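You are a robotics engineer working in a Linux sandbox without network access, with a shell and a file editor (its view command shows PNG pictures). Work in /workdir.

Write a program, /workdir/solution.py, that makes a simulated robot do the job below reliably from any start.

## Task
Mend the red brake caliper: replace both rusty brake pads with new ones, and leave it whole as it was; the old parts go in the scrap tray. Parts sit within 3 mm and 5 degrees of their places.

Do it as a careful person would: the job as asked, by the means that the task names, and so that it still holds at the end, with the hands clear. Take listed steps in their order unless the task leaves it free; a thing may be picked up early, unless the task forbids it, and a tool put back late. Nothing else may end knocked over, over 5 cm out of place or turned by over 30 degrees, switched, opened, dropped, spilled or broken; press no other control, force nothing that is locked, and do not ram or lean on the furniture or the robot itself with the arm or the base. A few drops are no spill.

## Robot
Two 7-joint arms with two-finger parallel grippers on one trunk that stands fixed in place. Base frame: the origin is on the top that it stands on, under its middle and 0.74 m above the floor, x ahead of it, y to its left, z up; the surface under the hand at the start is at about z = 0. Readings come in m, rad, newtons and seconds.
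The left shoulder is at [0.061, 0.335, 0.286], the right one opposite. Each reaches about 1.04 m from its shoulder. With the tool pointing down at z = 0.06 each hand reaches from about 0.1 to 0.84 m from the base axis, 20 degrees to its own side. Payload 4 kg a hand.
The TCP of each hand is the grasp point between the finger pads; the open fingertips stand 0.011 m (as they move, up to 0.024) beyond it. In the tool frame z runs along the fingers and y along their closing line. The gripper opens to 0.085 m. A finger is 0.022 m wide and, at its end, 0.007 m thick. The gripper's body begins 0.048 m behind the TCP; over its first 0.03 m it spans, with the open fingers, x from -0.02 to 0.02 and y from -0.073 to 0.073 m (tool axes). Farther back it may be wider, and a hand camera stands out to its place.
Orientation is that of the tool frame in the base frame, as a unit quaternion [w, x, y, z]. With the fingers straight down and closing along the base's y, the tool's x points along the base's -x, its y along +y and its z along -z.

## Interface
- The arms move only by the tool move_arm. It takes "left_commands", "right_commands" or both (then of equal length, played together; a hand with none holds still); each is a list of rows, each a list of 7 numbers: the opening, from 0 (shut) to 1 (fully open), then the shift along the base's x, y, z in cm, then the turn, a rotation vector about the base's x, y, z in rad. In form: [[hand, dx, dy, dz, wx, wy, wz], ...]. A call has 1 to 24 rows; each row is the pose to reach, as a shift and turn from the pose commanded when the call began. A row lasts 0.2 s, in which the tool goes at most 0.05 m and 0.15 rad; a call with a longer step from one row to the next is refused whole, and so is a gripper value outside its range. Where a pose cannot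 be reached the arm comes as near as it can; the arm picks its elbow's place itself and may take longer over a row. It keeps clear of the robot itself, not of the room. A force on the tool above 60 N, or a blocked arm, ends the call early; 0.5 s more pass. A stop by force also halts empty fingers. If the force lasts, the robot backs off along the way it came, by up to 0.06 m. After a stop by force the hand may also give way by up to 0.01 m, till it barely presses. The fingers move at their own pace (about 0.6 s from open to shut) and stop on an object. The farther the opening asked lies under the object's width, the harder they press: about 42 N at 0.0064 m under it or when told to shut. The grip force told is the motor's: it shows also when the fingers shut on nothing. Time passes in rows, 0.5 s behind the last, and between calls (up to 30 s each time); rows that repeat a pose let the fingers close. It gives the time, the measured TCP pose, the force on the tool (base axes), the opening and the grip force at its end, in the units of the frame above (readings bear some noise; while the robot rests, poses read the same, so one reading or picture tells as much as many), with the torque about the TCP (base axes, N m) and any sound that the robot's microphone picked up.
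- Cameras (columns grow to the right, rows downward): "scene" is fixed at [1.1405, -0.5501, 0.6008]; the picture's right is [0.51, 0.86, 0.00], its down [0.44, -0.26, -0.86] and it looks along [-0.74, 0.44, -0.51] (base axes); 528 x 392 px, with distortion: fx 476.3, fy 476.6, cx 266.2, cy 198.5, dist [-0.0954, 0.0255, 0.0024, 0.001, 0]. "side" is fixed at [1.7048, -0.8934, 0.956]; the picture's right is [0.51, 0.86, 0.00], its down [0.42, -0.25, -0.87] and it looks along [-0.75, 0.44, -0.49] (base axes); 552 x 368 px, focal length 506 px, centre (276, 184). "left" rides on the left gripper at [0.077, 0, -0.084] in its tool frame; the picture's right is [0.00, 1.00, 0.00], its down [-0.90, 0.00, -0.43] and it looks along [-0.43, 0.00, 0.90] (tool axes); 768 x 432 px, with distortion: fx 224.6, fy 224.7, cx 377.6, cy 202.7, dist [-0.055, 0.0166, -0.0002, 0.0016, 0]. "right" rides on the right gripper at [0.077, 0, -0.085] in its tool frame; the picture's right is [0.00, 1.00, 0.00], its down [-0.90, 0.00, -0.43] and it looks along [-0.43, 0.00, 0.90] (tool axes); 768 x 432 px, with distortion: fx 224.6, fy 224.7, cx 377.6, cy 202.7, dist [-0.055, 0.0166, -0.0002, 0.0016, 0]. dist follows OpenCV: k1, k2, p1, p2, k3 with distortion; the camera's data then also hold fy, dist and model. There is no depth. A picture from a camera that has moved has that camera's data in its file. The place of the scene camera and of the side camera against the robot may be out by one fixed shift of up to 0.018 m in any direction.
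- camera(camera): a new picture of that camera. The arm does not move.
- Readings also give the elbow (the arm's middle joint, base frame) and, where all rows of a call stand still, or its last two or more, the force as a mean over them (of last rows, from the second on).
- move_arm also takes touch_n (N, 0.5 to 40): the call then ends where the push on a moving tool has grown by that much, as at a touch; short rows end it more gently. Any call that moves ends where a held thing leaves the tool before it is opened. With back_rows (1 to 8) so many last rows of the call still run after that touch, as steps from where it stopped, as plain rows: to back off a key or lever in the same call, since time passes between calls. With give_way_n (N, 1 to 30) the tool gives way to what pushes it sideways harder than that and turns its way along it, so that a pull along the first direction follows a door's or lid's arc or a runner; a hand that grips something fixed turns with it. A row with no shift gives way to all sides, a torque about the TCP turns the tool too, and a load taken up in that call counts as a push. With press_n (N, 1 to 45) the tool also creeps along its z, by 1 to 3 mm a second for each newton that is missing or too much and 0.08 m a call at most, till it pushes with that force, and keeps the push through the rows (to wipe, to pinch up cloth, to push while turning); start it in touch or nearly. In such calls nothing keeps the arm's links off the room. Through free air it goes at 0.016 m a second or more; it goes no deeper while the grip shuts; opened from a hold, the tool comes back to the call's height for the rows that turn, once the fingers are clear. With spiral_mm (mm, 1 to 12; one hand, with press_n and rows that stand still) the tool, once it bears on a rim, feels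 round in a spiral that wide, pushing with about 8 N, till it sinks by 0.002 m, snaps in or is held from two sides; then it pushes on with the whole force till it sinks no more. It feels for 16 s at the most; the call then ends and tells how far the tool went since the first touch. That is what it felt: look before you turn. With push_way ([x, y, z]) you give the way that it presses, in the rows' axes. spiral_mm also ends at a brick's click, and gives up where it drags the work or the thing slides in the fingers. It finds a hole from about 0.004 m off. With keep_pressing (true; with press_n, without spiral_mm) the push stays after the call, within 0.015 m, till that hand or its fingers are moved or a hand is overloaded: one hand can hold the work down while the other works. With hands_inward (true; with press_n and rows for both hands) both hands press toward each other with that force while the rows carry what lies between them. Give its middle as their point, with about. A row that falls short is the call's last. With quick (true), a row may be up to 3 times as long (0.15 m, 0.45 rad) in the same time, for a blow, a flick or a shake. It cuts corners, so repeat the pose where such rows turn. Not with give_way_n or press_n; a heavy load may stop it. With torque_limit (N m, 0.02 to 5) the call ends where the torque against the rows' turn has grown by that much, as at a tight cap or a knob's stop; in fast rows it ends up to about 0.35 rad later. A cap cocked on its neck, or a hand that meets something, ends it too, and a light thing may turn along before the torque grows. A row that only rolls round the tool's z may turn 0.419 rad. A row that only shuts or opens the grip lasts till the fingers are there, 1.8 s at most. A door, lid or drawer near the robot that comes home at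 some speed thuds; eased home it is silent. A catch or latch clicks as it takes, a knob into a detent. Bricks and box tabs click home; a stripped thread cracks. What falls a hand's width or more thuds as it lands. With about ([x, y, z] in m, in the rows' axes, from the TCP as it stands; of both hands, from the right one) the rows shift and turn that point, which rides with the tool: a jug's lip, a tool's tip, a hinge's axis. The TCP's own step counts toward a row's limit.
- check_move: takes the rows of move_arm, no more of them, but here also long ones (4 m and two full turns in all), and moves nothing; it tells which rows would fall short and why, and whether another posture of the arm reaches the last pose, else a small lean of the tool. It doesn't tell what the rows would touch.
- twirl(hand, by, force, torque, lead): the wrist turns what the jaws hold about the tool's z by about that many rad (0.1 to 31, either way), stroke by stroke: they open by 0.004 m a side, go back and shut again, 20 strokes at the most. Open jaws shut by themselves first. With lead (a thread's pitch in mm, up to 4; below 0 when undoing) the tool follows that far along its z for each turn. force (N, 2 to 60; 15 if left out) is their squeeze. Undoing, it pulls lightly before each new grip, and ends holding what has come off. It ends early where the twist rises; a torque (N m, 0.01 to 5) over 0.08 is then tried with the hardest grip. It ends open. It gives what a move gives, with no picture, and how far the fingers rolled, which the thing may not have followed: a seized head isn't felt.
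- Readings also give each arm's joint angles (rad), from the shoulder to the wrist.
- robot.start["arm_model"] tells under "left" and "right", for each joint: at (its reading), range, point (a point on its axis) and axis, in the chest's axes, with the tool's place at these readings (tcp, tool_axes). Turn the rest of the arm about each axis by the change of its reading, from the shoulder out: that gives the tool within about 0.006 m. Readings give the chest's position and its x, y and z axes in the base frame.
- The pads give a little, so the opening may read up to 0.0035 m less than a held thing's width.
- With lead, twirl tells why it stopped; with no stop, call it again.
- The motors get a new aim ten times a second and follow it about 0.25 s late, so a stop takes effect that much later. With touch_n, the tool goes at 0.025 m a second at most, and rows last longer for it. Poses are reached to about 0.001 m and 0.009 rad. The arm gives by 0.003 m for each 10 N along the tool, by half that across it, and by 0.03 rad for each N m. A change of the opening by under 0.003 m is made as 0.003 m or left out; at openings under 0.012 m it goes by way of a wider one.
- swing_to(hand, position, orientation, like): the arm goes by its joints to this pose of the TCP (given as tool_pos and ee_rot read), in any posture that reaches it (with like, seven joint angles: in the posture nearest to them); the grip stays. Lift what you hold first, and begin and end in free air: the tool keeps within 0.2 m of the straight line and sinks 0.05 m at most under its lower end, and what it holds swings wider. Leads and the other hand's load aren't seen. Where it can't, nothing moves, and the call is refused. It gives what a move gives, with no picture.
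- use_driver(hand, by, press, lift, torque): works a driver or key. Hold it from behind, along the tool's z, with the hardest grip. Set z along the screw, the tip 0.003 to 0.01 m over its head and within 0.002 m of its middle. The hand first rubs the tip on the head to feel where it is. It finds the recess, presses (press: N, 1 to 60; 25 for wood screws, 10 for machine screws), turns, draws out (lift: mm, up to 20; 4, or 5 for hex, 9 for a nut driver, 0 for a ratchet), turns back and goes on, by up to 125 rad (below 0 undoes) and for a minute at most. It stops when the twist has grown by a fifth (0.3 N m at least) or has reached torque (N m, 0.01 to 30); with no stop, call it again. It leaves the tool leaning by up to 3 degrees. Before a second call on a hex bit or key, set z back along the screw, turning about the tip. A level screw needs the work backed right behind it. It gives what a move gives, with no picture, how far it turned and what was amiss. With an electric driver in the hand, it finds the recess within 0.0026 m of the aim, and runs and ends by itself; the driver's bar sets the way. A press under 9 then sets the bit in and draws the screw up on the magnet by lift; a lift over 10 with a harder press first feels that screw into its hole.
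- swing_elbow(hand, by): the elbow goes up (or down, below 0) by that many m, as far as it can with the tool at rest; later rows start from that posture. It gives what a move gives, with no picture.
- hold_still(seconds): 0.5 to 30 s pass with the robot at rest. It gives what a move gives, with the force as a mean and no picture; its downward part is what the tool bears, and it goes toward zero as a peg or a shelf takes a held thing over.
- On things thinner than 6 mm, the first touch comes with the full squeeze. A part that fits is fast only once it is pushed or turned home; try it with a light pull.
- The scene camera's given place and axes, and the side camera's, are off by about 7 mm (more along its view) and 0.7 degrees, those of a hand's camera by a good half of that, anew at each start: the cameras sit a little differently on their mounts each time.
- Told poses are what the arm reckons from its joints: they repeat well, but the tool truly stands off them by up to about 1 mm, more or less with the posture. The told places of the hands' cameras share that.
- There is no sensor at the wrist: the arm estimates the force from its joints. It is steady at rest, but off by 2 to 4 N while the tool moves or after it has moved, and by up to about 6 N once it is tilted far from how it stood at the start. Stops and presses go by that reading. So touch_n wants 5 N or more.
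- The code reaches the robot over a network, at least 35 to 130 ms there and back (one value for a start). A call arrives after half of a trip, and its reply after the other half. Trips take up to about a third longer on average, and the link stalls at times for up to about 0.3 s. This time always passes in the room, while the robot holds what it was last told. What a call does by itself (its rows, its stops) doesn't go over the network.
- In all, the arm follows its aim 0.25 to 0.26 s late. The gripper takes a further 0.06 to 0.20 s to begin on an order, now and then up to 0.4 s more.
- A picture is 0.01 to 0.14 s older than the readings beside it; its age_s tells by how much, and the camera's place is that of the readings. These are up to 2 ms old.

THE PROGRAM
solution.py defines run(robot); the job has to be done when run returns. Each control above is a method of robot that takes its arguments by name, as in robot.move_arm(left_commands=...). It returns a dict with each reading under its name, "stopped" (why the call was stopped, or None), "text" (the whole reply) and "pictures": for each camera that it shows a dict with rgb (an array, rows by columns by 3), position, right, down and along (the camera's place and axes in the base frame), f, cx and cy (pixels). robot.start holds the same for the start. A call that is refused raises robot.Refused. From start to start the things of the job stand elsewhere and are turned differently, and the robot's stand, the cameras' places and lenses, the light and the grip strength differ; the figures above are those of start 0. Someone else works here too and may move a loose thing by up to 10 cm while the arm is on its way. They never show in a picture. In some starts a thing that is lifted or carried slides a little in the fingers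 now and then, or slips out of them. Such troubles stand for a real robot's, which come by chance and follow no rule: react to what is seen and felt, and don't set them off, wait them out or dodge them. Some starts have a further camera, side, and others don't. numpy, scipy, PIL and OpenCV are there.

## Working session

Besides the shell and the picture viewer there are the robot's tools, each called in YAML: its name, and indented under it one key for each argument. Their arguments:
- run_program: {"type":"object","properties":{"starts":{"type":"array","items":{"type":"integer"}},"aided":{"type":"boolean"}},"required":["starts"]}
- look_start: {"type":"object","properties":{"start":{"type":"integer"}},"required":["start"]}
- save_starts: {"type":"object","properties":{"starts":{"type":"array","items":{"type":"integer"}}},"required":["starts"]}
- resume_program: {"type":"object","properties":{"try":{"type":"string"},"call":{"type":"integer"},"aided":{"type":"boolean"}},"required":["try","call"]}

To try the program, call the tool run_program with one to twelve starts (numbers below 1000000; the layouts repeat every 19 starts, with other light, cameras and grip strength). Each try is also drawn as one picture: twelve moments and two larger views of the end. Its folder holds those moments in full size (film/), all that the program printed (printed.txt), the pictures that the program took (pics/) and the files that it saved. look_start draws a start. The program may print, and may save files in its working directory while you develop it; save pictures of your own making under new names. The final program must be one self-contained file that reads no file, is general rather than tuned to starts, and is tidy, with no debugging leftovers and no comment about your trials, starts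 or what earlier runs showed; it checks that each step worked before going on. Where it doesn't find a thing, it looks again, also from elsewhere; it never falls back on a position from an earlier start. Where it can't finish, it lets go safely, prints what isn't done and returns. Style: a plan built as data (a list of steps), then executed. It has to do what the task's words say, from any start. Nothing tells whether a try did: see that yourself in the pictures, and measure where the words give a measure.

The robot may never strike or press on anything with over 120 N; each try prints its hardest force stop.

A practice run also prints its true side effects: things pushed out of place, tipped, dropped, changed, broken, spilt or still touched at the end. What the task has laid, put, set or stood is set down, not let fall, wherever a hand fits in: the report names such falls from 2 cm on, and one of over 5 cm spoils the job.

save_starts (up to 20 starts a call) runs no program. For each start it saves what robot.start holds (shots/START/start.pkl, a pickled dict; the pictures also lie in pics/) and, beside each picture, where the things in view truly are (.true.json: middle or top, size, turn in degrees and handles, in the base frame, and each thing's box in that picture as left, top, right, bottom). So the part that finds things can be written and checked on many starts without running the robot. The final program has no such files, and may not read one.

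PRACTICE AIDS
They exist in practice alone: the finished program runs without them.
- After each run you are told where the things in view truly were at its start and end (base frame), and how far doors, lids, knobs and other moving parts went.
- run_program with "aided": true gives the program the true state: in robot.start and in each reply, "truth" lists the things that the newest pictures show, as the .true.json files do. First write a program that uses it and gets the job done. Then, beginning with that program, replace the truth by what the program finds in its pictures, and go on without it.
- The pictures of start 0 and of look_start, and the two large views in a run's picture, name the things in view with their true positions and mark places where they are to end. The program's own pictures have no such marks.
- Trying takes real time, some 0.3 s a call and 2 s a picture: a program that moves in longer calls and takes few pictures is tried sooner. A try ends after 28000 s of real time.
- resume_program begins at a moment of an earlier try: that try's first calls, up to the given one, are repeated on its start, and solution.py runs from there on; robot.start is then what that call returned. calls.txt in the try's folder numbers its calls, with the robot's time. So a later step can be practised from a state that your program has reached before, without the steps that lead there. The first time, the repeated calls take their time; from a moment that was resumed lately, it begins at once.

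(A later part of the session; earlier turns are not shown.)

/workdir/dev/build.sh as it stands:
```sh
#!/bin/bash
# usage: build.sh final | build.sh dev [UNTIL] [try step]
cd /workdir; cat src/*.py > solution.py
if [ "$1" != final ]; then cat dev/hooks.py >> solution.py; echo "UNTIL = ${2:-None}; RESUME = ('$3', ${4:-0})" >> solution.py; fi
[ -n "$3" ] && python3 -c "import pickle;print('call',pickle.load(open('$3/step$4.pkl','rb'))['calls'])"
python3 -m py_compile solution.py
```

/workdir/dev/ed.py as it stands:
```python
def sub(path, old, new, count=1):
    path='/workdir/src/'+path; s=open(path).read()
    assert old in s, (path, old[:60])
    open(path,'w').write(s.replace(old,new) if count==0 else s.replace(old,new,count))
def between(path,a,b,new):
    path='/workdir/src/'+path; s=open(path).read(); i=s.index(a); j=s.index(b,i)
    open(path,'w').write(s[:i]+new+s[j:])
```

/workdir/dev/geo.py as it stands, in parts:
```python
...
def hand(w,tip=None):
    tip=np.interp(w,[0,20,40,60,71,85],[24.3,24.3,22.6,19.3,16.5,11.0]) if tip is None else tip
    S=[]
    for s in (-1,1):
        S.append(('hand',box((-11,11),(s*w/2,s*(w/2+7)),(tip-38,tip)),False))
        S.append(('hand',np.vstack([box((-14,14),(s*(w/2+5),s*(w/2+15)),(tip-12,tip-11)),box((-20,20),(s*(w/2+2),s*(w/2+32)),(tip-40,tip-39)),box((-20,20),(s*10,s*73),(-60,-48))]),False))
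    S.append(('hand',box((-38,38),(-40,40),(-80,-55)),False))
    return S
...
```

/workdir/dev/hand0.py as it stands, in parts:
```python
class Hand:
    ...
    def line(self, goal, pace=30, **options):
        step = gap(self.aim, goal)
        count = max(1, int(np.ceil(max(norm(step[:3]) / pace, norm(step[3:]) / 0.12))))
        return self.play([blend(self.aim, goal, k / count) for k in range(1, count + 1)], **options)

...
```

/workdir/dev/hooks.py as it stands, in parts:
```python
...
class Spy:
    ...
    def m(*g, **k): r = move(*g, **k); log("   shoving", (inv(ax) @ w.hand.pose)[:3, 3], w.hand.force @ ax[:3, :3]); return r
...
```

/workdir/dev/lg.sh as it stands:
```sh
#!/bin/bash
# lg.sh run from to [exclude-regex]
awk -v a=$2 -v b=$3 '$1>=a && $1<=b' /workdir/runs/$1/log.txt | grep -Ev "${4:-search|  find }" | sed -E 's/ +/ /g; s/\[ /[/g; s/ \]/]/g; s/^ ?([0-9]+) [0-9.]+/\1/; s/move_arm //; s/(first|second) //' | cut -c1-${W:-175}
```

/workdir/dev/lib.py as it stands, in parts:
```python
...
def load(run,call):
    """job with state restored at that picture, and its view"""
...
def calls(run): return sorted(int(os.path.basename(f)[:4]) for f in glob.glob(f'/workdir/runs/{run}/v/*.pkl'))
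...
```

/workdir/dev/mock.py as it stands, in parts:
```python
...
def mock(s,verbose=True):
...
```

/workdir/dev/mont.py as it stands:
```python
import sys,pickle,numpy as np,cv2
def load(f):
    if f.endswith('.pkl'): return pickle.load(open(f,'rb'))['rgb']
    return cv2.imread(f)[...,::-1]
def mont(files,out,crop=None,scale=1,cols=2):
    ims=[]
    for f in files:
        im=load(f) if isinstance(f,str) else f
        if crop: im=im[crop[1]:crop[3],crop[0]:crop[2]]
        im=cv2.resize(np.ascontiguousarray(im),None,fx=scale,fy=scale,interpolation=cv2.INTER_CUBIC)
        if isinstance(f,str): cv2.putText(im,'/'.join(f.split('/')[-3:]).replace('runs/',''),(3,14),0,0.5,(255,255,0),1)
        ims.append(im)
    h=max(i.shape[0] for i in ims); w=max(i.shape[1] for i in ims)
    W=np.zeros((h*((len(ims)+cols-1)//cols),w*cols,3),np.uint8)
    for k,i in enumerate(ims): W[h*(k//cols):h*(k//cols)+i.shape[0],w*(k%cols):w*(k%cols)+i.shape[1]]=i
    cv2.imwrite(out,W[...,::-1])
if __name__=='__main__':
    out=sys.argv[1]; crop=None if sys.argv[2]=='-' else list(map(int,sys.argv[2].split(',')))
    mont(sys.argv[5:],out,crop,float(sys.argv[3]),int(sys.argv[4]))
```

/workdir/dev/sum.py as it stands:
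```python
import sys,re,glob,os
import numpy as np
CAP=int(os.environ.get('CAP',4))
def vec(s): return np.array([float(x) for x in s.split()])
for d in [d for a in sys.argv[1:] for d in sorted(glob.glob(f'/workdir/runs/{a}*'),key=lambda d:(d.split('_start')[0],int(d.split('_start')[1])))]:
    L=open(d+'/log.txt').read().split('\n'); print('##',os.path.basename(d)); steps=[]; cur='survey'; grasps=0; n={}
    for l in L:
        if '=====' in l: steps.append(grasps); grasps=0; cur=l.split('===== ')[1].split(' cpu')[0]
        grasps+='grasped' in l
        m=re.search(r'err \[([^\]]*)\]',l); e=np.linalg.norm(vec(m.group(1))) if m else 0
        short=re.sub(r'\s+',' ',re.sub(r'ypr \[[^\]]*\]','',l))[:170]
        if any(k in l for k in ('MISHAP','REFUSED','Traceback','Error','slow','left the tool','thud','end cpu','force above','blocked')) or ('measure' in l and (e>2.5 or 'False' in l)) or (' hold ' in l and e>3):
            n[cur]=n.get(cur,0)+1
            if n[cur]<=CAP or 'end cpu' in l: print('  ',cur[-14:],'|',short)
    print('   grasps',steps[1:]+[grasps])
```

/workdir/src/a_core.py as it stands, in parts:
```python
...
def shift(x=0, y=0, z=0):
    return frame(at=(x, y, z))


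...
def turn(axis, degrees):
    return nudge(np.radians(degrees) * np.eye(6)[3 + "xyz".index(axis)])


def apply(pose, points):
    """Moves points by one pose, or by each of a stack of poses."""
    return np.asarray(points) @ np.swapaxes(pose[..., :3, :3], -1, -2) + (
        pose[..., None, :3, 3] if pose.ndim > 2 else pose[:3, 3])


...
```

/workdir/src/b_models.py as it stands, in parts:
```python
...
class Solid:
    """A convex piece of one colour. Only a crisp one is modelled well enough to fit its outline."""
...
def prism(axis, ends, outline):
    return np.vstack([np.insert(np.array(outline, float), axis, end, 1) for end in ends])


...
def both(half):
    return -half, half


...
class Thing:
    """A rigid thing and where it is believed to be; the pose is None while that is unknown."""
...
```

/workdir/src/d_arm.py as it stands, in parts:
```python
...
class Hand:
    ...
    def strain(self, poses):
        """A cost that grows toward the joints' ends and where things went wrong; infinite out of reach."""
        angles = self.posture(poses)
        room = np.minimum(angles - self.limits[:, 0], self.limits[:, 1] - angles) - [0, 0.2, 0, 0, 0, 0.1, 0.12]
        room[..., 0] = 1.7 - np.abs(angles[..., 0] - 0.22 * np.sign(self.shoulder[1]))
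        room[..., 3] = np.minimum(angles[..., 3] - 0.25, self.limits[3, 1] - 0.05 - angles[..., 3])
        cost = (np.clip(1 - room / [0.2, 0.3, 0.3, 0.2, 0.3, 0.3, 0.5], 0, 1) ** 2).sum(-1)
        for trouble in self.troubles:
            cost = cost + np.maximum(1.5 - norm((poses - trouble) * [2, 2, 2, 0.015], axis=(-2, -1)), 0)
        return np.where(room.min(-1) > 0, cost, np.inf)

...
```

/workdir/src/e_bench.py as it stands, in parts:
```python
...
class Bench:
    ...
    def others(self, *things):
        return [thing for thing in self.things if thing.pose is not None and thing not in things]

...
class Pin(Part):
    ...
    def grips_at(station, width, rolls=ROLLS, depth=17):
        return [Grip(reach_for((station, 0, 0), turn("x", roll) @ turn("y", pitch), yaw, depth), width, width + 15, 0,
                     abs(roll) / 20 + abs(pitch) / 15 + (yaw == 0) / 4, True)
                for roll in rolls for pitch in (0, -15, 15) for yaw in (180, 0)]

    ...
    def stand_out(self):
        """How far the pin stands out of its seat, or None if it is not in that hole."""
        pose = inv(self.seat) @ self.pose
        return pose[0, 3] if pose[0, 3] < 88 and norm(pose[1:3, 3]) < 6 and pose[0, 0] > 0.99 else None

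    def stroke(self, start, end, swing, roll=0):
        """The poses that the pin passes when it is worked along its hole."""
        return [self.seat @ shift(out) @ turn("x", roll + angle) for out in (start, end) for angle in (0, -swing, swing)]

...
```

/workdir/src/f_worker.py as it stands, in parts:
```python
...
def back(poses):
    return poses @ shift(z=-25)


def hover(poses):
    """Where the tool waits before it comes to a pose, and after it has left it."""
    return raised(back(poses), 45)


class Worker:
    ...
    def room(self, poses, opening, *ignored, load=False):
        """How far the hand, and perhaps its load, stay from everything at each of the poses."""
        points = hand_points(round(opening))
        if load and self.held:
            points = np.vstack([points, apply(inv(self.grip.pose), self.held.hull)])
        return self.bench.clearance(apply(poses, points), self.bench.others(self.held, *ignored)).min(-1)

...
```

```bash
cd /workdir && python3 dev/mock.py v 1 2>&1 | head -8 | cut -c1-170; cat > /tmp/t.py <<'EOF'
sys_argv=None
src=open('/workdir/dev/mock.py').read().split("if __name__")[0]
exec(src)
import io,contextlib
with contextlib.redirect_stdout(io.StringIO()): job=mock(1,False)
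w=job.worker; pin=job.parts['first pin']; out=pin.stand_out(); print(out, w.hand.shoulder)
for st,wd,end,sw in ((51,11,34,17),(23.5,6,98,11)):
  for g in pin.grips_at(st,wd):
    P=np.array(pin.stroke(out,end,sw))@g.pose
    s=w.hand.strain(P)
    if np.isfinite(s).all(): print(st,P[0][:3,2]*10,P[0][:3,0]*10,s.max().round(1),w.room(P,wd,pin),w.room(P,wd,pin,job.body).min().round(1),w.room(np.array([P[0],back(P[0]),hover(P[0])]),g.opening,pin))
EOF
python3 /tmp/t.py | cut -c1-170 | head -50
```

```text
pull the clip off
   grip [-9.5  0.  24.5] w 20 c 0.3 z [ 0.  -0.5 -0.9] goal [240. 320.   3.] z [ 0.   0.9 -0.5] strain 0.0 0.3s
      mast/hill -14.547772801097409 [241.8 316.9  71.4]
draw the first pin
   none
   none
   none
   none
0.0 [  60.2 -330.1  285.7]
51 [-2.  -2.6 -9.4] [-0.5  9.7 -2.5] 0.5 [ 1.6  0.   1.6 16.   5.9 20.3] 0.0 [ 4.3 11.6 30. ]
51 [-3.6 -2.6 -9. ] [ 1.  -9.7  2.4] 0.5 [ 1.1 -2.1  1.1  9.6  3.6 18.3] -2.1 [-0.9 11.4 30. ]
51 [-3.6 -2.6 -9. ] [-1.   9.7 -2.4] 0.1 [ 1.6  0.3  1.6  9.6  3.9 20.1] 0.3 [-0.9 11.2 30. ]
51 [-5.   0.  -8.7] [ -0. -10.  -0.] 0.9 [ 0.2 -5.7  2.1 13.5 13.5  7.6] -5.7 [-1.8 10.  30. ]
51 [-5.  -0.  -8.7] [-0. 10. -0.] 0.9 [ 0.4 -3.3  2.1 13.5 13.5 18. ] -3.3 [-1.9 10.1 30. ]
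51 [-4.8 -2.6 -8.4] [ 1.3 -9.7  2.2] 0.1 [ 0.3 -2.6  1.1  4.4 -2.6 12.4] -2.6 [-2.   4.7 30. ]
51 [-4.8 -2.6 -8.4] [-1.3  9.7 -2.2] 0.0 [-0.9 -6.1  1.6  5.7 -6.1 15.6] -6.1 [-3.4  5.2 30. ]
23.5 [-2.  -2.6 -9.4] [-0.5  9.7 -2.5] 0.7 [-4.7 -4.7 -4.7 30.  30.  30. ] -4.7 [-0.8  3.3 30. ]
23.5 [-3.6 -2.6 -9. ] [ 1.  -9.7  2.4] 0.4 [-4.9 -4.9 -4.9 19.9 25.2  2.2] -4.9 [-2.2  1.3 30. ]
23.5 [-3.6 -2.6 -9. ] [-1.   9.7 -2.4] 0.3 [-4.7 -4.9 -4.7 30.  23.  30. ] -4.9 [-1.3  1.3 30. ]
23.5 [-4.8 -2.6 -8.4] [ 1.3 -9.7  2.2] 0.1 [-5.  -4.9 -4.9 27.7 18.4 15.1] -5.0 [-2.4 -0.1 30. ]
23.5 [-4.8 -2.6 -8.4] [-1.3  9.7 -2.2] 0.1 [-4.8 -5.  -4.7 25.7 17.  30. ] -5.0 [-2.6  0.2 30. ]
```

```bash
cd /workdir && grep -E "grasped|choose|out of reach|=====" runs/024_start1/log.txt | head -24 | sed -E 's/ +/ /g' | cut -c1-250
```

```text
 23 63.2 ===== pull the clip off cpu 9.39 pics 8
 28 77.9 choose grip [-9.5 -0. 24.5] [ 5. -0. -8.7] w 20 cost 0.00 goal [260. 300. 3.] tool z [ 0. 8.7 -5. ] q [ 1. 1.1 0. 2. -0.6 -1. 0. ]
 38 95.7 grasped clip [165.4 -19.5 129.9] w 20.00 q [ 1.1 0.7 0.4 1.7 -0.3 1.3 0. ]
 54 132.8 ===== draw the first pin cpu 11.90 pics 13
 60 147.8 choose grip [46.5 0. 16.4] [ 2.6 -0. -9.7] w 11 cost 1.25 goal [137.8 -72.1 96. ] tool z [ 0. -2.6 -9.7] q [ 1.3 0.3 0. 2.3 -0.1 0.8 -0.2]
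 67 159.7 grasped first pin [ 137.8 -119.5 113. ] w 10.80 q [ 0.7 0.5 0.8 2.2 -0.5 0.9 0.3]
 89 196.6 choose grip [21.1 3.4 16.1] [ 2.6 -2. -9.4] w 6 cost 1.85 goal [137.8 -98.1 96. ] tool z [-2. -2.6 -9.4] q [ 1.1 0.4 0. 2.2 0.1 0.9 -0.6]
 97 212.1 grasped first pin [ 141.1 -118.7 112.5] w 5.90 q [ 0.9 0.4 0.2 2.2 -0. 0.9 -0.4]
 108 228.9 choose grip [20.6 0. 16.8] [ 2.6 0. -9.7] w 6 cost 0 goal [220.2 60. 4.4] tool z [ 2.8 0. -9.6] q [ 1.3 0.7 0. 2. -0.7 0.4 -1.2]
 120 251.8 ===== draw the second pin cpu 17.15 pics 20
 124 260.9 choose grip [47. 0. 16.4] [ 2.6 -0. -9.7] w 11 cost 1.25 goal [192.8 -71.6 96. ] tool z [ 0. -2.6 -9.7] q [ 1.1 0.4 0. 2.2 -0.1 0.8 -0.3]
 133 275.0 grasped second pin [ 192.5 -118.9 111.9] w 10.80 q [ 0.9 0.4 0.2 2.2 -0.3 0.8 -0.2]
 152 307.7 choose grip [25.5 6.4 15.8] [-0. -3.7 -9.3] w 6 cost 1.10 goal [192.8 -99.5 96. ] tool z [-3.7 -0. -9.3] q [0.7 0.4 0. 2.2 0.3 0.9 2. ]
 162 325.2 grasped second pin [ 199.1 -125.1 112.4] w 5.60 q [ 0.9 0.4 -0.3 2.2 0.4 0.9 1.9]
 172 340.6 choose grip [25.6 0. 17.6] [ 0.1 0. -10. ] w 6 cost 0 goal [ 40. 160.2 4.4] tool z [ -0. 0.4 -10. ] q [ 1.6 0.8 0. 1.6 -0. 0.6 0. ]
 174 349.8 ! move_arm [ 45.6 181.7 93.2] [ 1.3 -0.8 -1.6] right hand out of reach, approached as far as the arm can: row 19 (row 19: the arm would meet the other arm; short by 0.006 m and 0.035 rad)
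 176 353.1 ! move_arm [ 39.9 187.2 39.7] [-0.1 -0.1 0.4] right hand out of reach, approached as far as the arm can: row 12 (row 12: the arm would meet the robot's body; short by 0.004 m and 0.0 rad)
 177 354.7 ! move_arm [ 40.2 186.9 62. ] [-0.6 -0.5 -1.7] right hand out of reach, approached as far as the arm can: row 4 (row 4: the arm would meet the other arm; short by 0.01 m and 0.0 rad)
 179 356.4 ! move_arm [ 40.2 186.9 61.8] [-0.6 -0.6 -1.4] right hand out of reach, approached as far as the arm can: row 1 (row 1: the arm would meet the other arm; short by 0.008 m and 0.0 rad)
 180 357.8 ! move_arm [ 40.2 186.9 61.8] [-0.6 -0.4 -1.5] right hand out of reach, approached as far as the arm can: row 1 (row 1: the arm would meet the other arm; short by 0.012 m and 0.0 rad)
 181 358.6 ! move_arm [ 40.2 186.9 61.8] [-0.5 -0.4 -1.4] right hand out of reach, approached as far as the arm can: row 1 (row 1: the arm would meet the other arm; short by 0.024 m and 0.0 rad)
 182 359.3 ! move_arm [ 40.2 186.9 61.8] [-0.5 -0.4 -1.4] right hand out of reach, approached as far as the arm can: row 1 (row 1: the arm would meet the other arm; short by 0.024 m and 0.0 rad)
 183 360.1 ! move_arm [ 40.2 186.9 61.8] [-0.4 -0.4 -1.4] right hand out of reach, approached as far as the arm can: row 1 (row 1: the arm would meet the other arm; short by 0.008 m and 0.0 rad)
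 184 360.9 ! move_arm [ 40.2 186.9 61.8] [-0.6 -0.3 -1.4] right hand out of reach, approached as far as the arm can: row 1 (row 1: the arm would meet the other arm; short by 0.024 m and 0.0 rad)
```

```bash
cd /workdir && cat > /tmp/p1.py <<'EOF'
exec(open('/workdir/dev/ed.py').read())
sub('d_arm.py','room[..., 0] = 1.7 - np.abs','room[..., 0] = 1.85 - np.abs')
sub('d_arm.py','room / [0.2, 0.3, 0.3, 0.2, 0.3, 0.3, 0.5]','room / [0.6, 0.3, 0.3, 0.2, 0.3, 0.3, 0.5]')
EOF
python3 /tmp/p1.py; (python3 dev/mock.py v 1 > /tmp/a.txt 2>&1 & python3 dev/mock.py q 15 6 3 > /tmp/b.txt 2>&1; wait); cat /tmp/a.txt /tmp/b.txt | sed -E 's/ +/ /g' | cut -c1-130; dev/build.sh dev
```

```text
pull the clip off
 grip [-9.5 0. 24.5] w 20 c 0.6 z [ 0. -0.5 -0.9] goal [260. 320. 3.] z [ 0. 0.9 -0.5] strain 0.0 0.3s
draw the first pin
 grip [46.6 0. 16.4] w 11 c 1.7 z [ 0. -0.3 -1. ] goal [137.5 -72. 96. ] z [ 0. -0.3 -1. ] strain 0.2 0.1s
 grip [19.1 3.4 16.1] w 6 c 1.9 z [-0.2 -0.3 -0.9] goal [ 137.5 -107. 96. ] z [-0.2 -0.3 -0.9] strain 0.0 0.2s
 grip [19.1 0. 16.4] w 6 c 0.0 z [-0.2 -0.3 -0.9] goal [260. 119.8 4.4] z [-0. -0.3 -1. ] strain 0.1 0.1s
draw the second pin
 grip [51. 6.4 15.8] w 11 c 1.1 z [-0.4 0. -0.9] goal [192.5 -72. 96. ] z [-0.4 0. -0.9] strain 0.0 0.1s
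 grip [23.5 6.4 15.8] w 6 c 1.1 z [-0.4 0. -0.9] goal [ 192.5 -107. 96. ] z [-0.4 0. -0.9] strain 0.0 0.1s
 grip [23.5 -0. 17. ] w 6 c 0.0 z [-0.4 0. -0.9] goal [ 400.2 -299.9 4.4] z [ 0. 0. -1.] strain 0.0 0.0s
lift the spring off
 grip [ 0. 0. 34.] w 14 c 0.2 z [ 0. -0. -1.] goal [ 380. -400. 0.] z [ 0. 0. -1.] strain 0.0 0.2s
scrap the first old pad
 grip [ 4. 0. 57.] w 8 c 0.4 z [-0. 0. -1.] goal [ 188.8 -311.5 6. ] z [-0.7 0.2 -0.7] strain 0.0 0.1s
scrap the second old pad
 grip [ 4. 0. 57.] w 8 c 0.2 z [-0. -0. -1.] goal [ 233.6 -362.4 14. ] z [ 0.2 0.7 -0.7] strain 0.1 0.2s
fit the first new pad
 grip [ 7.5 0. 57. ] w 15 c 0.7 z [ 0. 0. -1.] goal [165. -96. 40.] z [-0. 0. -1.] strain 0.3 0.1s
fit the second new pad
 none
 grip [ 7.5 3.5 56.6] w 15 c 1.0 z [-0.2 -0. -1. ] goal [ 272.5 -160. 0. ] z [ 0. -0.2 -1. ] strain 0.0 0.2s
 grip [ 7.5 1.5 56.9] w 15 c 0.3 z [-0. -0.1 -1. ] goal [165. -44. 40.] z [-0.1 -0. -1. ] strain 0.0 0.1s
put the spring back
 grip [ 0. 0. 34.] w 14 c 0.0 z [ 0. 0. -1.] goal [165. -70. 84.] z [ 0. -0. -1.] strain 0.1 0.0s
push the first pin home
 grip [-1.2 0. 23.4] w 6 c 1.4 z [-0. -0.3 -1. ] goal [ 137.5 -169. 96. ] z [-0.2 -0.3 -0.9] strain 0.0 0.1s
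 grip [68. 7.3 16.6] w 0 c 1.7 z [-0.5 0. -0.9] goal [ 137.5 -121. 96. ] z [-0.5 0. -0.9] strain 0.2 0.1s
push the second pin home
 grip [ 3.2 -0. 22. ] w 6 c 0.0 z [ 0. 0. -1.] goal [ 192.5 -169. 96. ] z [-0.4 0. -0.9] strain 0.0 0.1s
 grip [68. 4.9 17.4] w 0 c 1.1 z [-0.4 0. -0.9] goal [ 192.5 -121. 96. ] z [-0.4 0. -0.9] strain 0.0 0.0s
snap the clip on
 grip [-20.5 0. 24.5] w 20 c 0.0 z [ 0. 0.9 -0.5] goal [165. -29. 106.] z [ 0. -0.5 -0.9] strain 0.3 0.0s
start 1 rows 3219 cpu 10
 none
 mast/hill -27.749077867221217 [153.7 202. 130.1]
start 15 rows 3059 cpu 10
 none
start 6 rows 2784 cpu 6
start 3 rows 2646 cpu 5
```

run_program:
  starts: [1,3,6,11,15,8]
  aided: true

```text
start 1: the program ran to its end; ended at 1287 s after 645 calls; force stops 0; side effects: none; picture: runs/025_start1/film.png
truly, at the start (base frame, m): new brake pad middle [0.145, 0.202, 0.036], turned -90.0 degrees; new brake pad middle [0.145, 0.138, 0.036], turned -90.0 degrees; cross spring middle [0.165, -0.07, 0.095], turned -90.0 degrees; pad pin middle [0.138, -0.072, 0.096], turned 178.0 degrees; pad pin middle [0.192, -0.072, 0.096], turned 178.0 degrees; pin clip middle [0.165, -0.029, 0.106], turned -90.0 degrees; rusty brake pad middle [0.165, -0.048, 0.072], turned -90.0 degrees; rusty brake pad middle [0.165, -0.092, 0.072], turned 90.0 degrees; scrap top [0.224, -0.352, 0.004], turned -105.0 degrees; leaflet middle [0.43, 0.022, 0.133], turned -89.0 degrees; scrap tray middle [0.224, -0.352, 0.015], turned -105.0 degrees
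truly, at the end (base frame, m): new brake pad middle [0.166, -0.051, 0.072], turned -90.0 degrees; new brake pad middle [0.165, -0.089, 0.072], turned 90.0 degrees; cross spring middle [0.166, -0.07, 0.095], turned -91.0 degrees; pad pin middle [0.138, -0.072, 0.096], turned 2.0 degrees; pad pin middle [0.192, -0.071, 0.096], turned 0.0 degrees; pin clip middle [0.165, -0.029, 0.106], turned -90.0 degrees; rusty brake pad middle [0.245, -0.318, 0.008], turned -108.0 degrees; rusty brake pad middle [0.208, -0.38, 0.008], turned 164.0 degrees; scrap top [0.224, -0.352, 0.004], turned -105.0 degrees; leaflet middle [0.43, 0.026, 0.133], turned -89.0 degrees
Both pads are replaced and the caliper is whole again.

start 3: the program ran to its end; ended at 1580 s after 765 calls; force stops 0; side effects: none; picture: runs/025_start3/film.png
truly, at the start (base frame, m): new brake pad middle [0.198, -0.155, 0.036], turned 0.0 degrees; new brake pad middle [0.262, -0.155, 0.036], turned 0.0 degrees; cross spring middle [0.47, -0.135, 0.095], turned 0.0 degrees; pad pin middle [0.472, -0.162, 0.096], turned -92.0 degrees; pad pin middle [0.472, -0.108, 0.096], turned -92.0 degrees; pin clip middle [0.429, -0.135, 0.106], turned 0.0 degrees; rusty brake pad middle [0.448, -0.135, 0.072], turned 0.0 degrees; rusty brake pad middle [0.492, -0.135, 0.072], turned 180.0 degrees; scrap top [0.68, -0.135, 0.004], turned -20.0 degrees; leaflet middle [0.415, 0.112, 0.133], turned -11.0 degrees
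truly, at the end (base frame, m): new brake pad middle [0.489, -0.136, 0.072], turned -180.0 degrees; new brake pad middle [0.451, -0.135, 0.072], turned 0.0 degrees; cross spring middle [0.47, -0.136, 0.095], turned 180.0 degrees; pad pin middle [0.577, -0.166, 0.035], turned -65.0 degrees; pad pin middle [0.341, -0.199, 0.004], turned -6.0 degrees; pin clip middle [0.739, 0.061, 0.003], turned -87.0 degrees; rusty brake pad middle [0.644, -0.138, 0.008], turned -9.0 degrees; rusty brake pad middle [0.721, -0.129, 0.008], turned 69.0 degrees; scrap top [0.679, -0.138, 0.004], turned -21.0 degrees; leaflet middle [0.416, 0.128, 0.133], turned -7.0 degrees
Stopped, because the first pin is not where it was. Not done: push the first pin home; push the second pin home; snap the clip on.

start 6: the program ran to its end; ended at 1365 s after 729 calls; force stops 0; side effects: none; picture: runs/025_start6/film.png
truly, at the start (base frame, m): new brake pad middle [0.802, 0.155, 0.036], turned 180.0 degrees; new brake pad middle [0.738, 0.155, 0.036], turned 180.0 degrees; cross spring middle [0.53, 0.135, 0.095], turned 180.0 degrees; pad pin middle [0.528, 0.162, 0.096], turned 88.0 degrees; pad pin middle [0.528, 0.108, 0.096], turned 88.0 degrees; pin clip middle [0.571, 0.135, 0.106], turned 180.0 degrees; rusty brake pad middle [0.552, 0.135, 0.072], turned 180.0 degrees; rusty brake pad middle [0.508, 0.135, 0.072], turned 0.0 degrees; scrap top [0.256, 0.244, 0.004], turned -162.0 degrees; leaflet middle [0.57, -0.138, 0.133], turned -169.0 degrees; scrap tray middle [0.256, 0.244, 0.015], turned -162.0 degrees
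truly, at the end (base frame, m): new brake pad middle [0.549, 0.135, 0.072], turned -180.0 degrees; new brake pad middle [0.511, 0.135, 0.072], turned 0.0 degrees; cross spring middle [0.53, 0.134, 0.095], turned 180.0 degrees; pad pin middle [0.528, 0.162, 0.096], turned 92.0 degrees; pad pin middle [0.528, 0.108, 0.096], turned -88.0 degrees; pin clip middle [0.571, 0.135, 0.106], turned 0.0 degrees; rusty brake pad middle [0.22, 0.22, 0.011], turned 18.0 degrees; rusty brake pad middle [0.275, 0.277, 0.008], turned 56.0 degrees; scrap top [0.255, 0.244, 0.004], turned -162.0 degrees; scrap tray middle [0.255, 0.244, 0.015], turned -162.0 degrees; leaflet middle [0.57, -0.138, 0.133], turned -169.0 degrees
Both pads are replaced and the caliper is whole again.

start 11: the program ran to its end; ended at 1218 s after 661 calls; force stops 0; side effects: none; picture: runs/025_start11/film.png
truly, at the start (base frame, m): new brake pad middle [0.198, -0.155, 0.036], turned 0.0 degrees; new brake pad middle [0.262, -0.155, 0.036], turned 0.0 degrees; cross spring middle [0.47, -0.135, 0.095], turned 0.0 degrees; pad pin middle [0.472, -0.162, 0.096], turned -92.0 degrees; pad pin middle [0.472, -0.108, 0.096], turned -92.0 degrees; pin clip middle [0.429, -0.135, 0.106], turned 0.0 degrees; rusty brake pad middle [0.448, -0.135, 0.072], turned 0.0 degrees; rusty brake pad middle [0.492, -0.135, 0.072], turned 180.0 degrees; scrap top [0.748, -0.127, 0.004], turned -6.0 degrees; leaflet middle [0.352, 0.15, 0.133], turned 12.0 degrees
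truly, at the end (base frame, m): new brake pad middle [0.489, -0.135, 0.072], turned 180.0 degrees; new brake pad middle [0.451, -0.135, 0.072], turned 0.0 degrees; cross spring middle [0.47, -0.135, 0.095], turned 0.0 degrees; pad pin middle [0.472, -0.162, 0.096], turned -88.0 degrees; pad pin middle [0.472, -0.108, 0.096], turned 87.0 degrees; pin clip middle [0.429, -0.135, 0.106], turned 0.0 degrees; rusty brake pad middle [0.709, -0.136, 0.008], turned 6.0 degrees; rusty brake pad middle [0.782, -0.115, 0.008], turned 83.0 degrees; scrap top [0.748, -0.127, 0.004], turned -6.0 degrees; leaflet middle [0.352, 0.15, 0.133], turned 12.0 degrees
Both pads are replaced and the caliper is whole again.

start 15: the program ran to its end; ended at 1490 s after 763 calls; force stops 0; side effects: none; picture: runs/025_start15/film.png
truly, at the start (base frame, m): new brake pad middle [0.145, 0.202, 0.036], turned -90.0 degrees; new brake pad middle [0.145, 0.138, 0.036], turned -90.0 degrees; cross spring middle [0.165, -0.07, 0.095], turned -90.0 degrees; pad pin middle [0.138, -0.072, 0.096], turned 178.0 degrees; pad pin middle [0.192, -0.072, 0.096], turned 178.0 degrees; pin clip middle [0.165, -0.029, 0.106], turned -90.0 degrees; rusty brake pad middle [0.165, -0.048, 0.072], turned -90.0 degrees; rusty brake pad middle [0.165, -0.092, 0.072], turned 90.0 degrees; scrap top [0.22, -0.335, 0.004], turned -69.0 degrees; leaflet middle [0.418, 0.055, 0.133], turned -69.0 degrees; scrap tray middle [0.22, -0.335, 0.015], turned -69.0 degrees
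truly, at the end (base frame, m): new brake pad middle [0.165, -0.051, 0.072], turned -90.0 degrees; new brake pad middle [0.165, -0.088, 0.072], turned 90.0 degrees; cross spring middle [0.165, -0.069, 0.095], turned -90.0 degrees; pad pin middle [0.138, -0.071, 0.096], turned -1.0 degrees; pad pin middle [0.192, -0.071, 0.096], turned -12.0 degrees; pin clip middle [0.165, -0.029, 0.106], turned -89.0 degrees; rusty brake pad middle [0.215, -0.289, 0.008], turned -67.0 degrees; rusty brake pad middle [0.226, -0.366, 0.008], turned -72.0 degrees; scrap top [0.22, -0.335, 0.004], turned -69.0 degrees; leaflet middle [0.45, 0.067, 0.133], turned -60.0 degrees
Both pads are replaced and the caliper is whole again.

start 8: the program ran to its end; ended at 1378 s after 773 calls; force stops 0; side effects: none; picture: runs/025_start8/film.png
truly, at the start (base frame, m): new brake pad middle [0.802, 0.155, 0.036], turned 180.0 degrees; new brake pad middle [0.738, 0.155, 0.036], turned 180.0 degrees; cross spring middle [0.53, 0.135, 0.095], turned 180.0 degrees; pad pin middle [0.528, 0.162, 0.096], turned 88.0 degrees; pad pin middle [0.528, 0.108, 0.096], turned 88.0 degrees; pin clip middle [0.571, 0.135, 0.106], turned 180.0 degrees; rusty brake pad middle [0.552, 0.135, 0.072], turned 180.0 degrees; rusty brake pad middle [0.508, 0.135, 0.072], turned 0.0 degrees; scrap top [0.292, 0.253, 0.004], turned -170.0 degrees; leaflet middle [0.605, -0.166, 0.133], turned -166.0 degrees; scrap tray middle [0.292, 0.253, 0.015], turned -170.0 degrees
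truly, at the end (base frame, m): new brake pad middle [0.549, 0.135, 0.072], turned -180.0 degrees; new brake pad middle [0.511, 0.136, 0.072], turned 0.0 degrees; cross spring middle [0.53, 0.135, 0.095], turned -179.0 degrees; pad pin middle [0.527, 0.162, 0.096], turned -89.0 degrees; pad pin middle [0.528, 0.108, 0.096], turned -91.0 degrees; pin clip middle [0.571, 0.135, 0.106], turned 0.0 degrees; rusty brake pad middle [0.243, 0.256, 0.008], turned -174.0 degrees; rusty brake pad middle [0.324, 0.249, 0.008], turned -20.0 degrees; scrap top [0.292, 0.253, 0.004], turned -170.0 degrees; scrap tray middle [0.292, 0.253, 0.015], turned -170.0 degrees; leaflet middle [0.605, -0.166, 0.133], turned -166.0 degrees
Both pads are replaced and the caliper is whole again.
```

```bash
cd /workdir && CAP=5 python3 dev/sum.py 025
```

```text
## 025_start1
   first pin home |  449 919.8 hold first pin [ 138.3 -125.9 95.2] seat [54.4 0.5 -0.6] err [0.3 4.1 1.2] true yaw 85.0 tilt 93 grip [-5.8 -0. 23.5] w 5.90
   ap the clip on |  645 1286.5 end cpu 62.66 pics 87
   grasps [1, 2, 2, 1, 1, 1, 1, 2, 1, 2, 1, 1]
## 025_start3
   first pin home |  434 852.2 hold first pin [ 574.2 -163.6 96.1] seat [102.7 -0.5 0.3] err [ 5.2 -0.6 -0.9] true yaw -93.0 tilt 90 grip [-2.2 -0. 22.6] w 5.50
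   first pin home |  444 867.4 measure first pin True [ 646. -161.3 18.7] err [33. -1.3 -8.3] true yaw -97.0 tilt 101
   first pin home |  454 887.6 MISHAP in grasp the fingers missed the first pin
   first pin home |  460 901.8 measure first pin True [ 645.2 -160.4 17. ] err [ 32.2 -1.4 -10. ] true yaw -95.0 tilt 101
   first pin home |  470 930.6 measure first pin True [ 612.1 -162.3 16.4] err [ -0.9 -3.3 -10.6] true yaw -95.0 tilt 101
   first pin home |  765 1579.7 end cpu 124.41 pics 132
   grasps [1, 3, 2, 1, 1, 1, 1, 1, 1, 3]
## 025_start6
   first pin home |  521 996.1 hold first pin [471.3 162. 95.6] seat [56.3 0.3 -0.3] err [-2.7 -0. -1.4] true yaw 94.0 tilt 89 grip [-2.7 -0. 20.9] w 5.60
   ap the clip on |  729 1365.3 end cpu 68.12 pics 92
   grasps [1, 3, 3, 1, 1, 1, 1, 2, 1, 1, 1, 2]
## 025_start8
    the first pin |  94 206.7 ! move_arm [440.8 158.6 109.7] [-2. -0.4 0.7] stopped in row 5 (left hand): the held thing left the tool; the commanded pose is now the measured one
    the first pin |  94 206.7 MISHAP in twist the first pin slipped out of the fingers
   first pin home |  570 1044.7 hold first pin [473.5 162. 95.3] seat [54.3 0.4 -0.5] err [ 2.5 -0. -1.7] true yaw -98.0 tilt 88 grip [-1.1 -0. 21. ] w 6.10
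   ap the clip on |  773 1378.1 end cpu 62.06 pics 89
   grasps [1, 3, 3, 1, 1, 1, 1, 2, 1, 1, 1, 1]
## 025_start11
    first old pad |  289 541.9 ! move_arm [ 491.9 -134.7 122.5] [0. 0. 0.2] stopped in row 4 (right hand): the held thing left the tool; the commanded pose is now the measured one
    first old pad |  295 552.4 measure first old pad True [ 489.3 -137.5 72.5] seat [ 2.7 2.2 -0. ] err [-0.7 -2.5 0.5] true yaw 180.0 tilt 0
   ap the clip on |  661 1218.5 end cpu 59.43 pics 84
   grasps [1, 2, 3, 1, 2, 1, 1, 1, 1, 1, 1, 1]
## 025_start15
   first pin home |  597 1178.4 hold first pin [ 139.3 -128.7 96.1] seat [57.8 1.8 0.2] err [ 1.3 -5.7 -0.9] true yaw -4.0 tilt 88 grip [ 6.6 -1. 23.7] w 5.60
   ap the clip on |  763 1489.5 end cpu 62.00 pics 91
   grasps [1, 2, 3, 1, 1, 1, 1, 2, 3, 1, 1, 1]
```

View /workdir/runs/025_start15/film.png

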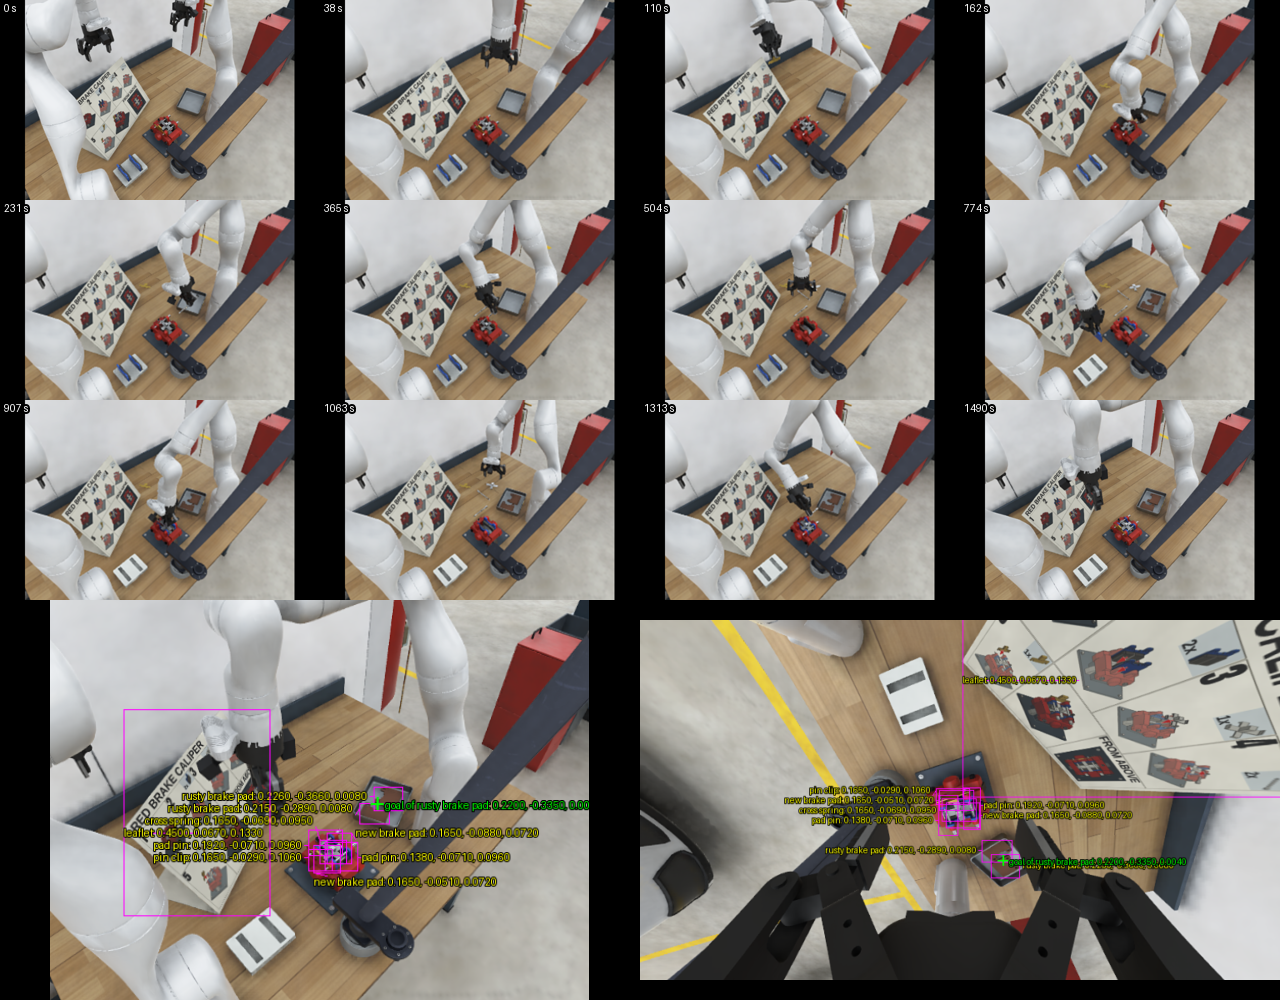

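```bash
cd /workdir && cat > dev/moved.py <<'EOF'
# when loose furniture moved
import pickle,glob,sys,os,numpy as np
np.set_printoptions(precision=0,suppress=True)
for d in [d for a in sys.argv[1:] for d in sorted(glob.glob(f'/workdir/runs/{a}*'))]:
    last={}
    for f in sorted(glob.glob(d+'/v/*.pkl')):
        p=pickle.load(open(f,'rb')); c=int(os.path.basename(f)[:4])
        for t in p['truth']:
            if t['name'] in('leaflet','scrap tray') and 'centre' in t:
                x=np.r_[1e3*np.array(t['centre']),t['yaw']]
                if t['name'] in last and np.abs(x-last[t['name']][1]).max()>1.5: print(os.path.basename(d),t['name'],last[t['name']][0],'->',c,x-last[t['name']][1])
                last[t['name']]=c,x
EOF
python3 dev/moved.py 025; python3 - <<'EOF'
import pickle,glob
for f in sorted(glob.glob('/workdir/runs/025_start15/v/*.pkl'))[:3]:
    for t in pickle.load(open(f,'rb'))['truth']:
        if t['name']=='leaflet': print(t)
EOF
dev/lg.sh 025_start3 415 480
```

```text
025_start1 leaflet 179 -> 182 [-2.  4.  0.  0.]
025_start1 leaflet 541 -> 544 [2. 0. 0. 0.]
025_start15 leaflet 28 -> 50 [32. 12.  0.  9.]
025_start3 scrap tray 28 -> 51 [-1. -3.  0. -1.]
025_start3 leaflet 28 -> 51 [ 1. 12.  0.  3.]
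025_start3 leaflet 51 -> 54 [0. 4. 0. 1.]
{'name': 'leaflet', 'centre': [0.418, 0.055, 0.133], 'size': [0.42, 0.193, 0.265], 'yaw': -69.0, 'tilt': 0, 'foot_top_z': [0.0, 0.265]}
{'name': 'leaflet', 'centre': [0.418, 0.055, 0.133], 'size': [0.42, 0.193, 0.265], 'yaw': -69.0, 'tilt': 0, 'foot_top_z': [0.0, 0.265]}
{'name': 'leaflet', 'centre': [0.418, 0.055, 0.133], 'size': [0.42, 0.193, 0.265], 'yaw': -69.0, 'tilt': 0, 'foot_top_z': [0.0, 0.265]}
419 fit pin 0.76 [457.8 -280. 4.] ypr [-0.4 -2. 0.4] err [-1.2 -0. -0.] true yaw -82.0 tilt 88
419 fit pin 0.76 [457.8 -280.1 4.2] ypr [-0.3 -1.7 -0.] err [-1.2 -0.1 0.2] true yaw -82.0 tilt 88
419 judge 1.71
419 measure pin True [457.8 -280.1 4.2] ypr [-0.3 -1.7 -0.] err [-1.2 -0.1 0.2] true yaw -82.0 tilt 88
419 choose grip [3.2 0. 22.] [-0. 0. -10.] w 6 cost 0.00 goal [568.7 -163.1 96.] tool z [-0. -0. -10.] q [0.3 0.7 0. 1.4 0. 1. 0.3]
422 fit pin 0.54 [458. -279.8 4.2] ypr [-0.3 -1.7 -0.] err [-1. 0.2 0.2] true yaw -82.0 tilt 88
430 grasped pin [461.2 -280.7 27.1] w 5.50 q [0.1 0.7 -0. 2. 0. 0.4 0.1]
434 hold pin [574.2 -163.6 96.1] ypr [0.1 0.2 -0.2] seat [102.7 -0.5 0.3] err [5.2 -0.6 -0.9] true yaw -93.0 tilt 90 grip [-2.2 -0. 22.6] w 5.50
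438 ! [559.4 -163.4 118.3] [-0.3 -0.4 3.1] touch 7
438 recover
444 fit pin 0.40 [566.8 -157.9 37.5] ypr [-10.5 -2.7 6.4] err [-46.2 2.1 10.5] true yaw -97.0 tilt 101
444 judge 0.43
444 fit pin 0.54 [646. -161.3 18.7] ypr [179.4 -17.2 -18.7] err [33. -1.3 -8.3] true yaw -97.0 tilt 101
444 judge 1.22
444 measure pin True [646. -161.3 18.7] ypr [179.4 -17.2 0.] err [33. -1.3 -8.3] true yaw -97.0 tilt 101
444 choose grip [4.2 0. 20.8] [0. -0. -10.] w 6 cost 0.40 goal [568.7 -163.1 96.] tool z [0. -3.7 -9.3] q [0.5 0.9 0. 1.2 -0.4 1.3 -2.5]
447 fit pin 0.52 [644.1 -163.9 18.7] ypr [173.3 -17.2 0.] err [31.1 -3.9 -8.3] true yaw -97.0 tilt 101
454 MISHAP in grasp the fingers missed the pin
454 recover
460 fit pin 0.59 [645.2 -160.4 17.] ypr [179.2 -17.8 0.2] err [32.2 -1.4 -10.] true yaw -95.0 tilt 101
460 judge 1.05
460 fit pin 0.34 [647.7 -184.5 5.4] ypr [-20.4 -0.1 -24.2] err [34.7 -25.5 -21.6] true yaw -95.0 tilt 101
460 fit pin 0.29 [646. -183.3 7.4] ypr [-20.2 -1.7 -0.] err [33. -24.3 -19.6] true yaw -95.0 tilt 101
460 judge 0.98
460 measure pin True [645.2 -160.4 17.] ypr [179.2 -17.8 0.] err [32.2 -1.4 -10.] true yaw -95.0 tilt 101
460 choose grip [4.8 0. 22.7] [-0. -0. -10.] w 6 cost 1.88 goal [568.7 -163.1 96.] tool z [-0. -0. -10.] q [0.3 0.7 0. 1.4 0. 1. 0.3]
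464 fit pin 0.54 [638.9 -160.6 17.] ypr [-177.4 -17.8 0.] err [25.9 -1.6 -10.] true yaw -95.0 tilt 101
464 recover
470 fit pin 0.54 [640.6 -158.5 25.5] ypr [177.7 -17.7 -5.2] err [27.6 0.5 -1.5] true yaw -95.0 tilt 101
470 judge 1.13
470 fit pin 0.82 [612.1 -162.3 16.4] ypr [1.1 -0.9 2.6] err [-0.9 -3.3 -10.6] true yaw -95.0 tilt 101
470 judge 1.61
470 measure pin True [612.1 -162.3 16.4] ypr [1.1 -0.9 -0.] err [-0.9 -3.3 -10.6] true yaw -95.0 tilt 101
470 choose: none
470 choose grip [45.1 -0. 21.] [-0. 0. -10.] w 11 cost 2.27 goal [460.2 -280. 4.4] tool z [0.3 0. -10.] q [0.1 0.7 0. 1.9 -0. 0.5 0.1]
472 fit pin 0.78 [611.5 -160.6 16.4] ypr [-1. -0.9 -0.] err [-1.5 -1.6 -10.6] true yaw -95.0 tilt 101
```

```bash
cd /workdir && sed -n '428,441p' runs/025_start3/calls.txt | cut -c1-260; ls runs/025_start3 | head -30 | tr '\n' ' '; dev/lg.sh 025_start3 24 55 'search|find|fit|judge'; dev/lg.sh 025_start15 24 55 'search|find|fit|judge'
```

```text
428 841.7 s move_arm
429 842.5 s move_arm
430 843.7 s move_arm
431 847.0 s move_arm
432 851.0 s move_arm
433 852.2 s move_arm
434 852.3 s camera
435 853.3 s move_arm
436 854.0 s move_arm
437 854.8 s move_arm
438 856.9 s move_arm
439 857.9 s move_arm
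440 860.9 s move_arm
441 862.9 s move_arm
calls.txt film film.png log.txt pics printed.txt solution.py start.pkl step0.pkl step1.pkl step2.pkl step3.pkl step4.pkl step5.pkl step6.pkl step7.pkl step8.pkl step9.pkl v 28 measure clip True [428.7 -135.8 106.] ypr [0.1 0. 0.] seat [0. 0. 0.] err [-0.3 -0.8 -0.] true yaw 0.0 tilt 0
28 choose grip [-9.5 0. 24.5] [5. -0. -8.7] w 20 cost 0.08 goal [740. 60. 3.] tool z [0. 8.7 -5.] q [0.1 1.5 0. 0.7 1.2 1.2 -2.]
38 grasped clip [419.2 -135.5 130.2] w 20.00 q [0.7 0.4 0. 2.3 -1.4 0.4 -1.]
39 ! [418.3 -134.8 200.4] [-0.1 0.5 0.5] heard: pop
44 ! [740.7 36.3 21.2] [0.6 -2.4 4.7] touch 6
46 ! [740.2 36.2 21.5] [0.6 -3.3 3.6] touch 6
46 release clip [740.1 60.4 11.9] ypr [-134.9 89.7 -45.] [0.6 -3.3 3.6]
54 measure clip True [739.4 60.1 3.1] ypr [-86.9 90. 0.] err [0.4 -0.9 0.1] true yaw -87.0 tilt 90
54 ===== draw the pin cpu 13.35 pics 12
24 calibrate 0.87 [165. -69.1 52.1] ypr [-89.9 0. 0.] [1.1 0.3 -3.8 -0.5 0.4 -0.1]
24 ===== pull the clip off cpu 9.80 pics 8
28 measure clip True [165. -28.1 106.] ypr [-89.9 0. 0.] seat [0. 0. 0.] err [-0. 0.9 0.] true yaw -90.0 tilt 0
28 choose grip [-9.5 0. 24.5] [5. 0. -8.7] w 20 cost 0.58 goal [520. -240. 3.] tool z [-4.3 7.5 -5.] q [-0.3 1.3 0. 1. 0.7 1.6 -2.6]
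37 grasped clip [164.9 -18.8 130.9] w 20.10 q [1.3 0.7 0.1 1.7 -0.2 1.3 -0.1]
38 ! [164.9 -19.2 201.2] [-0.7 -0.6 0.8] heard: pop
43 ! [532.6 -261.5 21.6] [-1.4 -0.5 1.] touch 6
45 ! [532.6 -261.9 21.7] [-1.8 -1. 1.2] touch 6
45 release clip [520.2 -240.2 12.5] ypr [109.6 89.7 169.8] [-1.8 -1. 1.2]
52 measure clip True [520.3 -239.7 3.] ypr [-60.5 90. 0.] err [0.3 0.3 -0.] true yaw -61.0 tilt 90
52 ===== draw the pin cpu 12.82 pics 12
```

```bash
cd /workdir && cat > /tmp/t.py <<'EOF'
exec(open('/workdir/dev/lib.py').read())
from PIL import Image
np.set_printoptions(precision=0)
ims=[]
for run,c,goal in (('025_start15',28,(520,-240)),('025_start3',28,(740,60)),('025_start1',179,None)):
    job,v=load(run,c); b=job.bench
    t=[t for t in v.truth if t['name']=='leaflet'] or [t for cc in calls(run)[:5] for t in load(run,cc)[1].truth if t['name']=='leaflet']; t=t[0]; job,v=load(run,c)
    L=Thing('l',[Solid('x',prism(0,both(210),[(-96,0),(96,0),(0,265)]))],shift(*1e3*np.array(t['centre'][:2]))@turn('z',t['yaw']))
    im=np.dstack([np.uint8(b.hills*0.8),np.uint8(b.free*90),np.uint8(b.wood*90)]).copy(); im=cv2.resize(im,None,fx=2,fy=2,interpolation=cv2.INTER_NEAREST)
    px=lambda p:tuple(int(x) for x in ((p[1]+1100)/2.5,(p[0]+1100)/2.5))
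    for th in [L,*b.others()]:
        P=np.array([px(p) for p in apply(th.pose,th.corners)]); cv2.polylines(im,[cv2.convexHull(P)],True,(255,255,255),1)
    cv2.line(im,px(apply(L.pose,(-210,0,0))),px(apply(L.pose,(210,0,0))),(255,255,0),1)
    if goal: cv2.circle(im,px(goal),4,(0,255,0),-1)
    ims.append(im[380:850,200:680])
Image.fromarray(np.hstack(ims)).save('/tmp/m.png')
EOF
python3 /tmp/t.py
```

```text
(no output)
```

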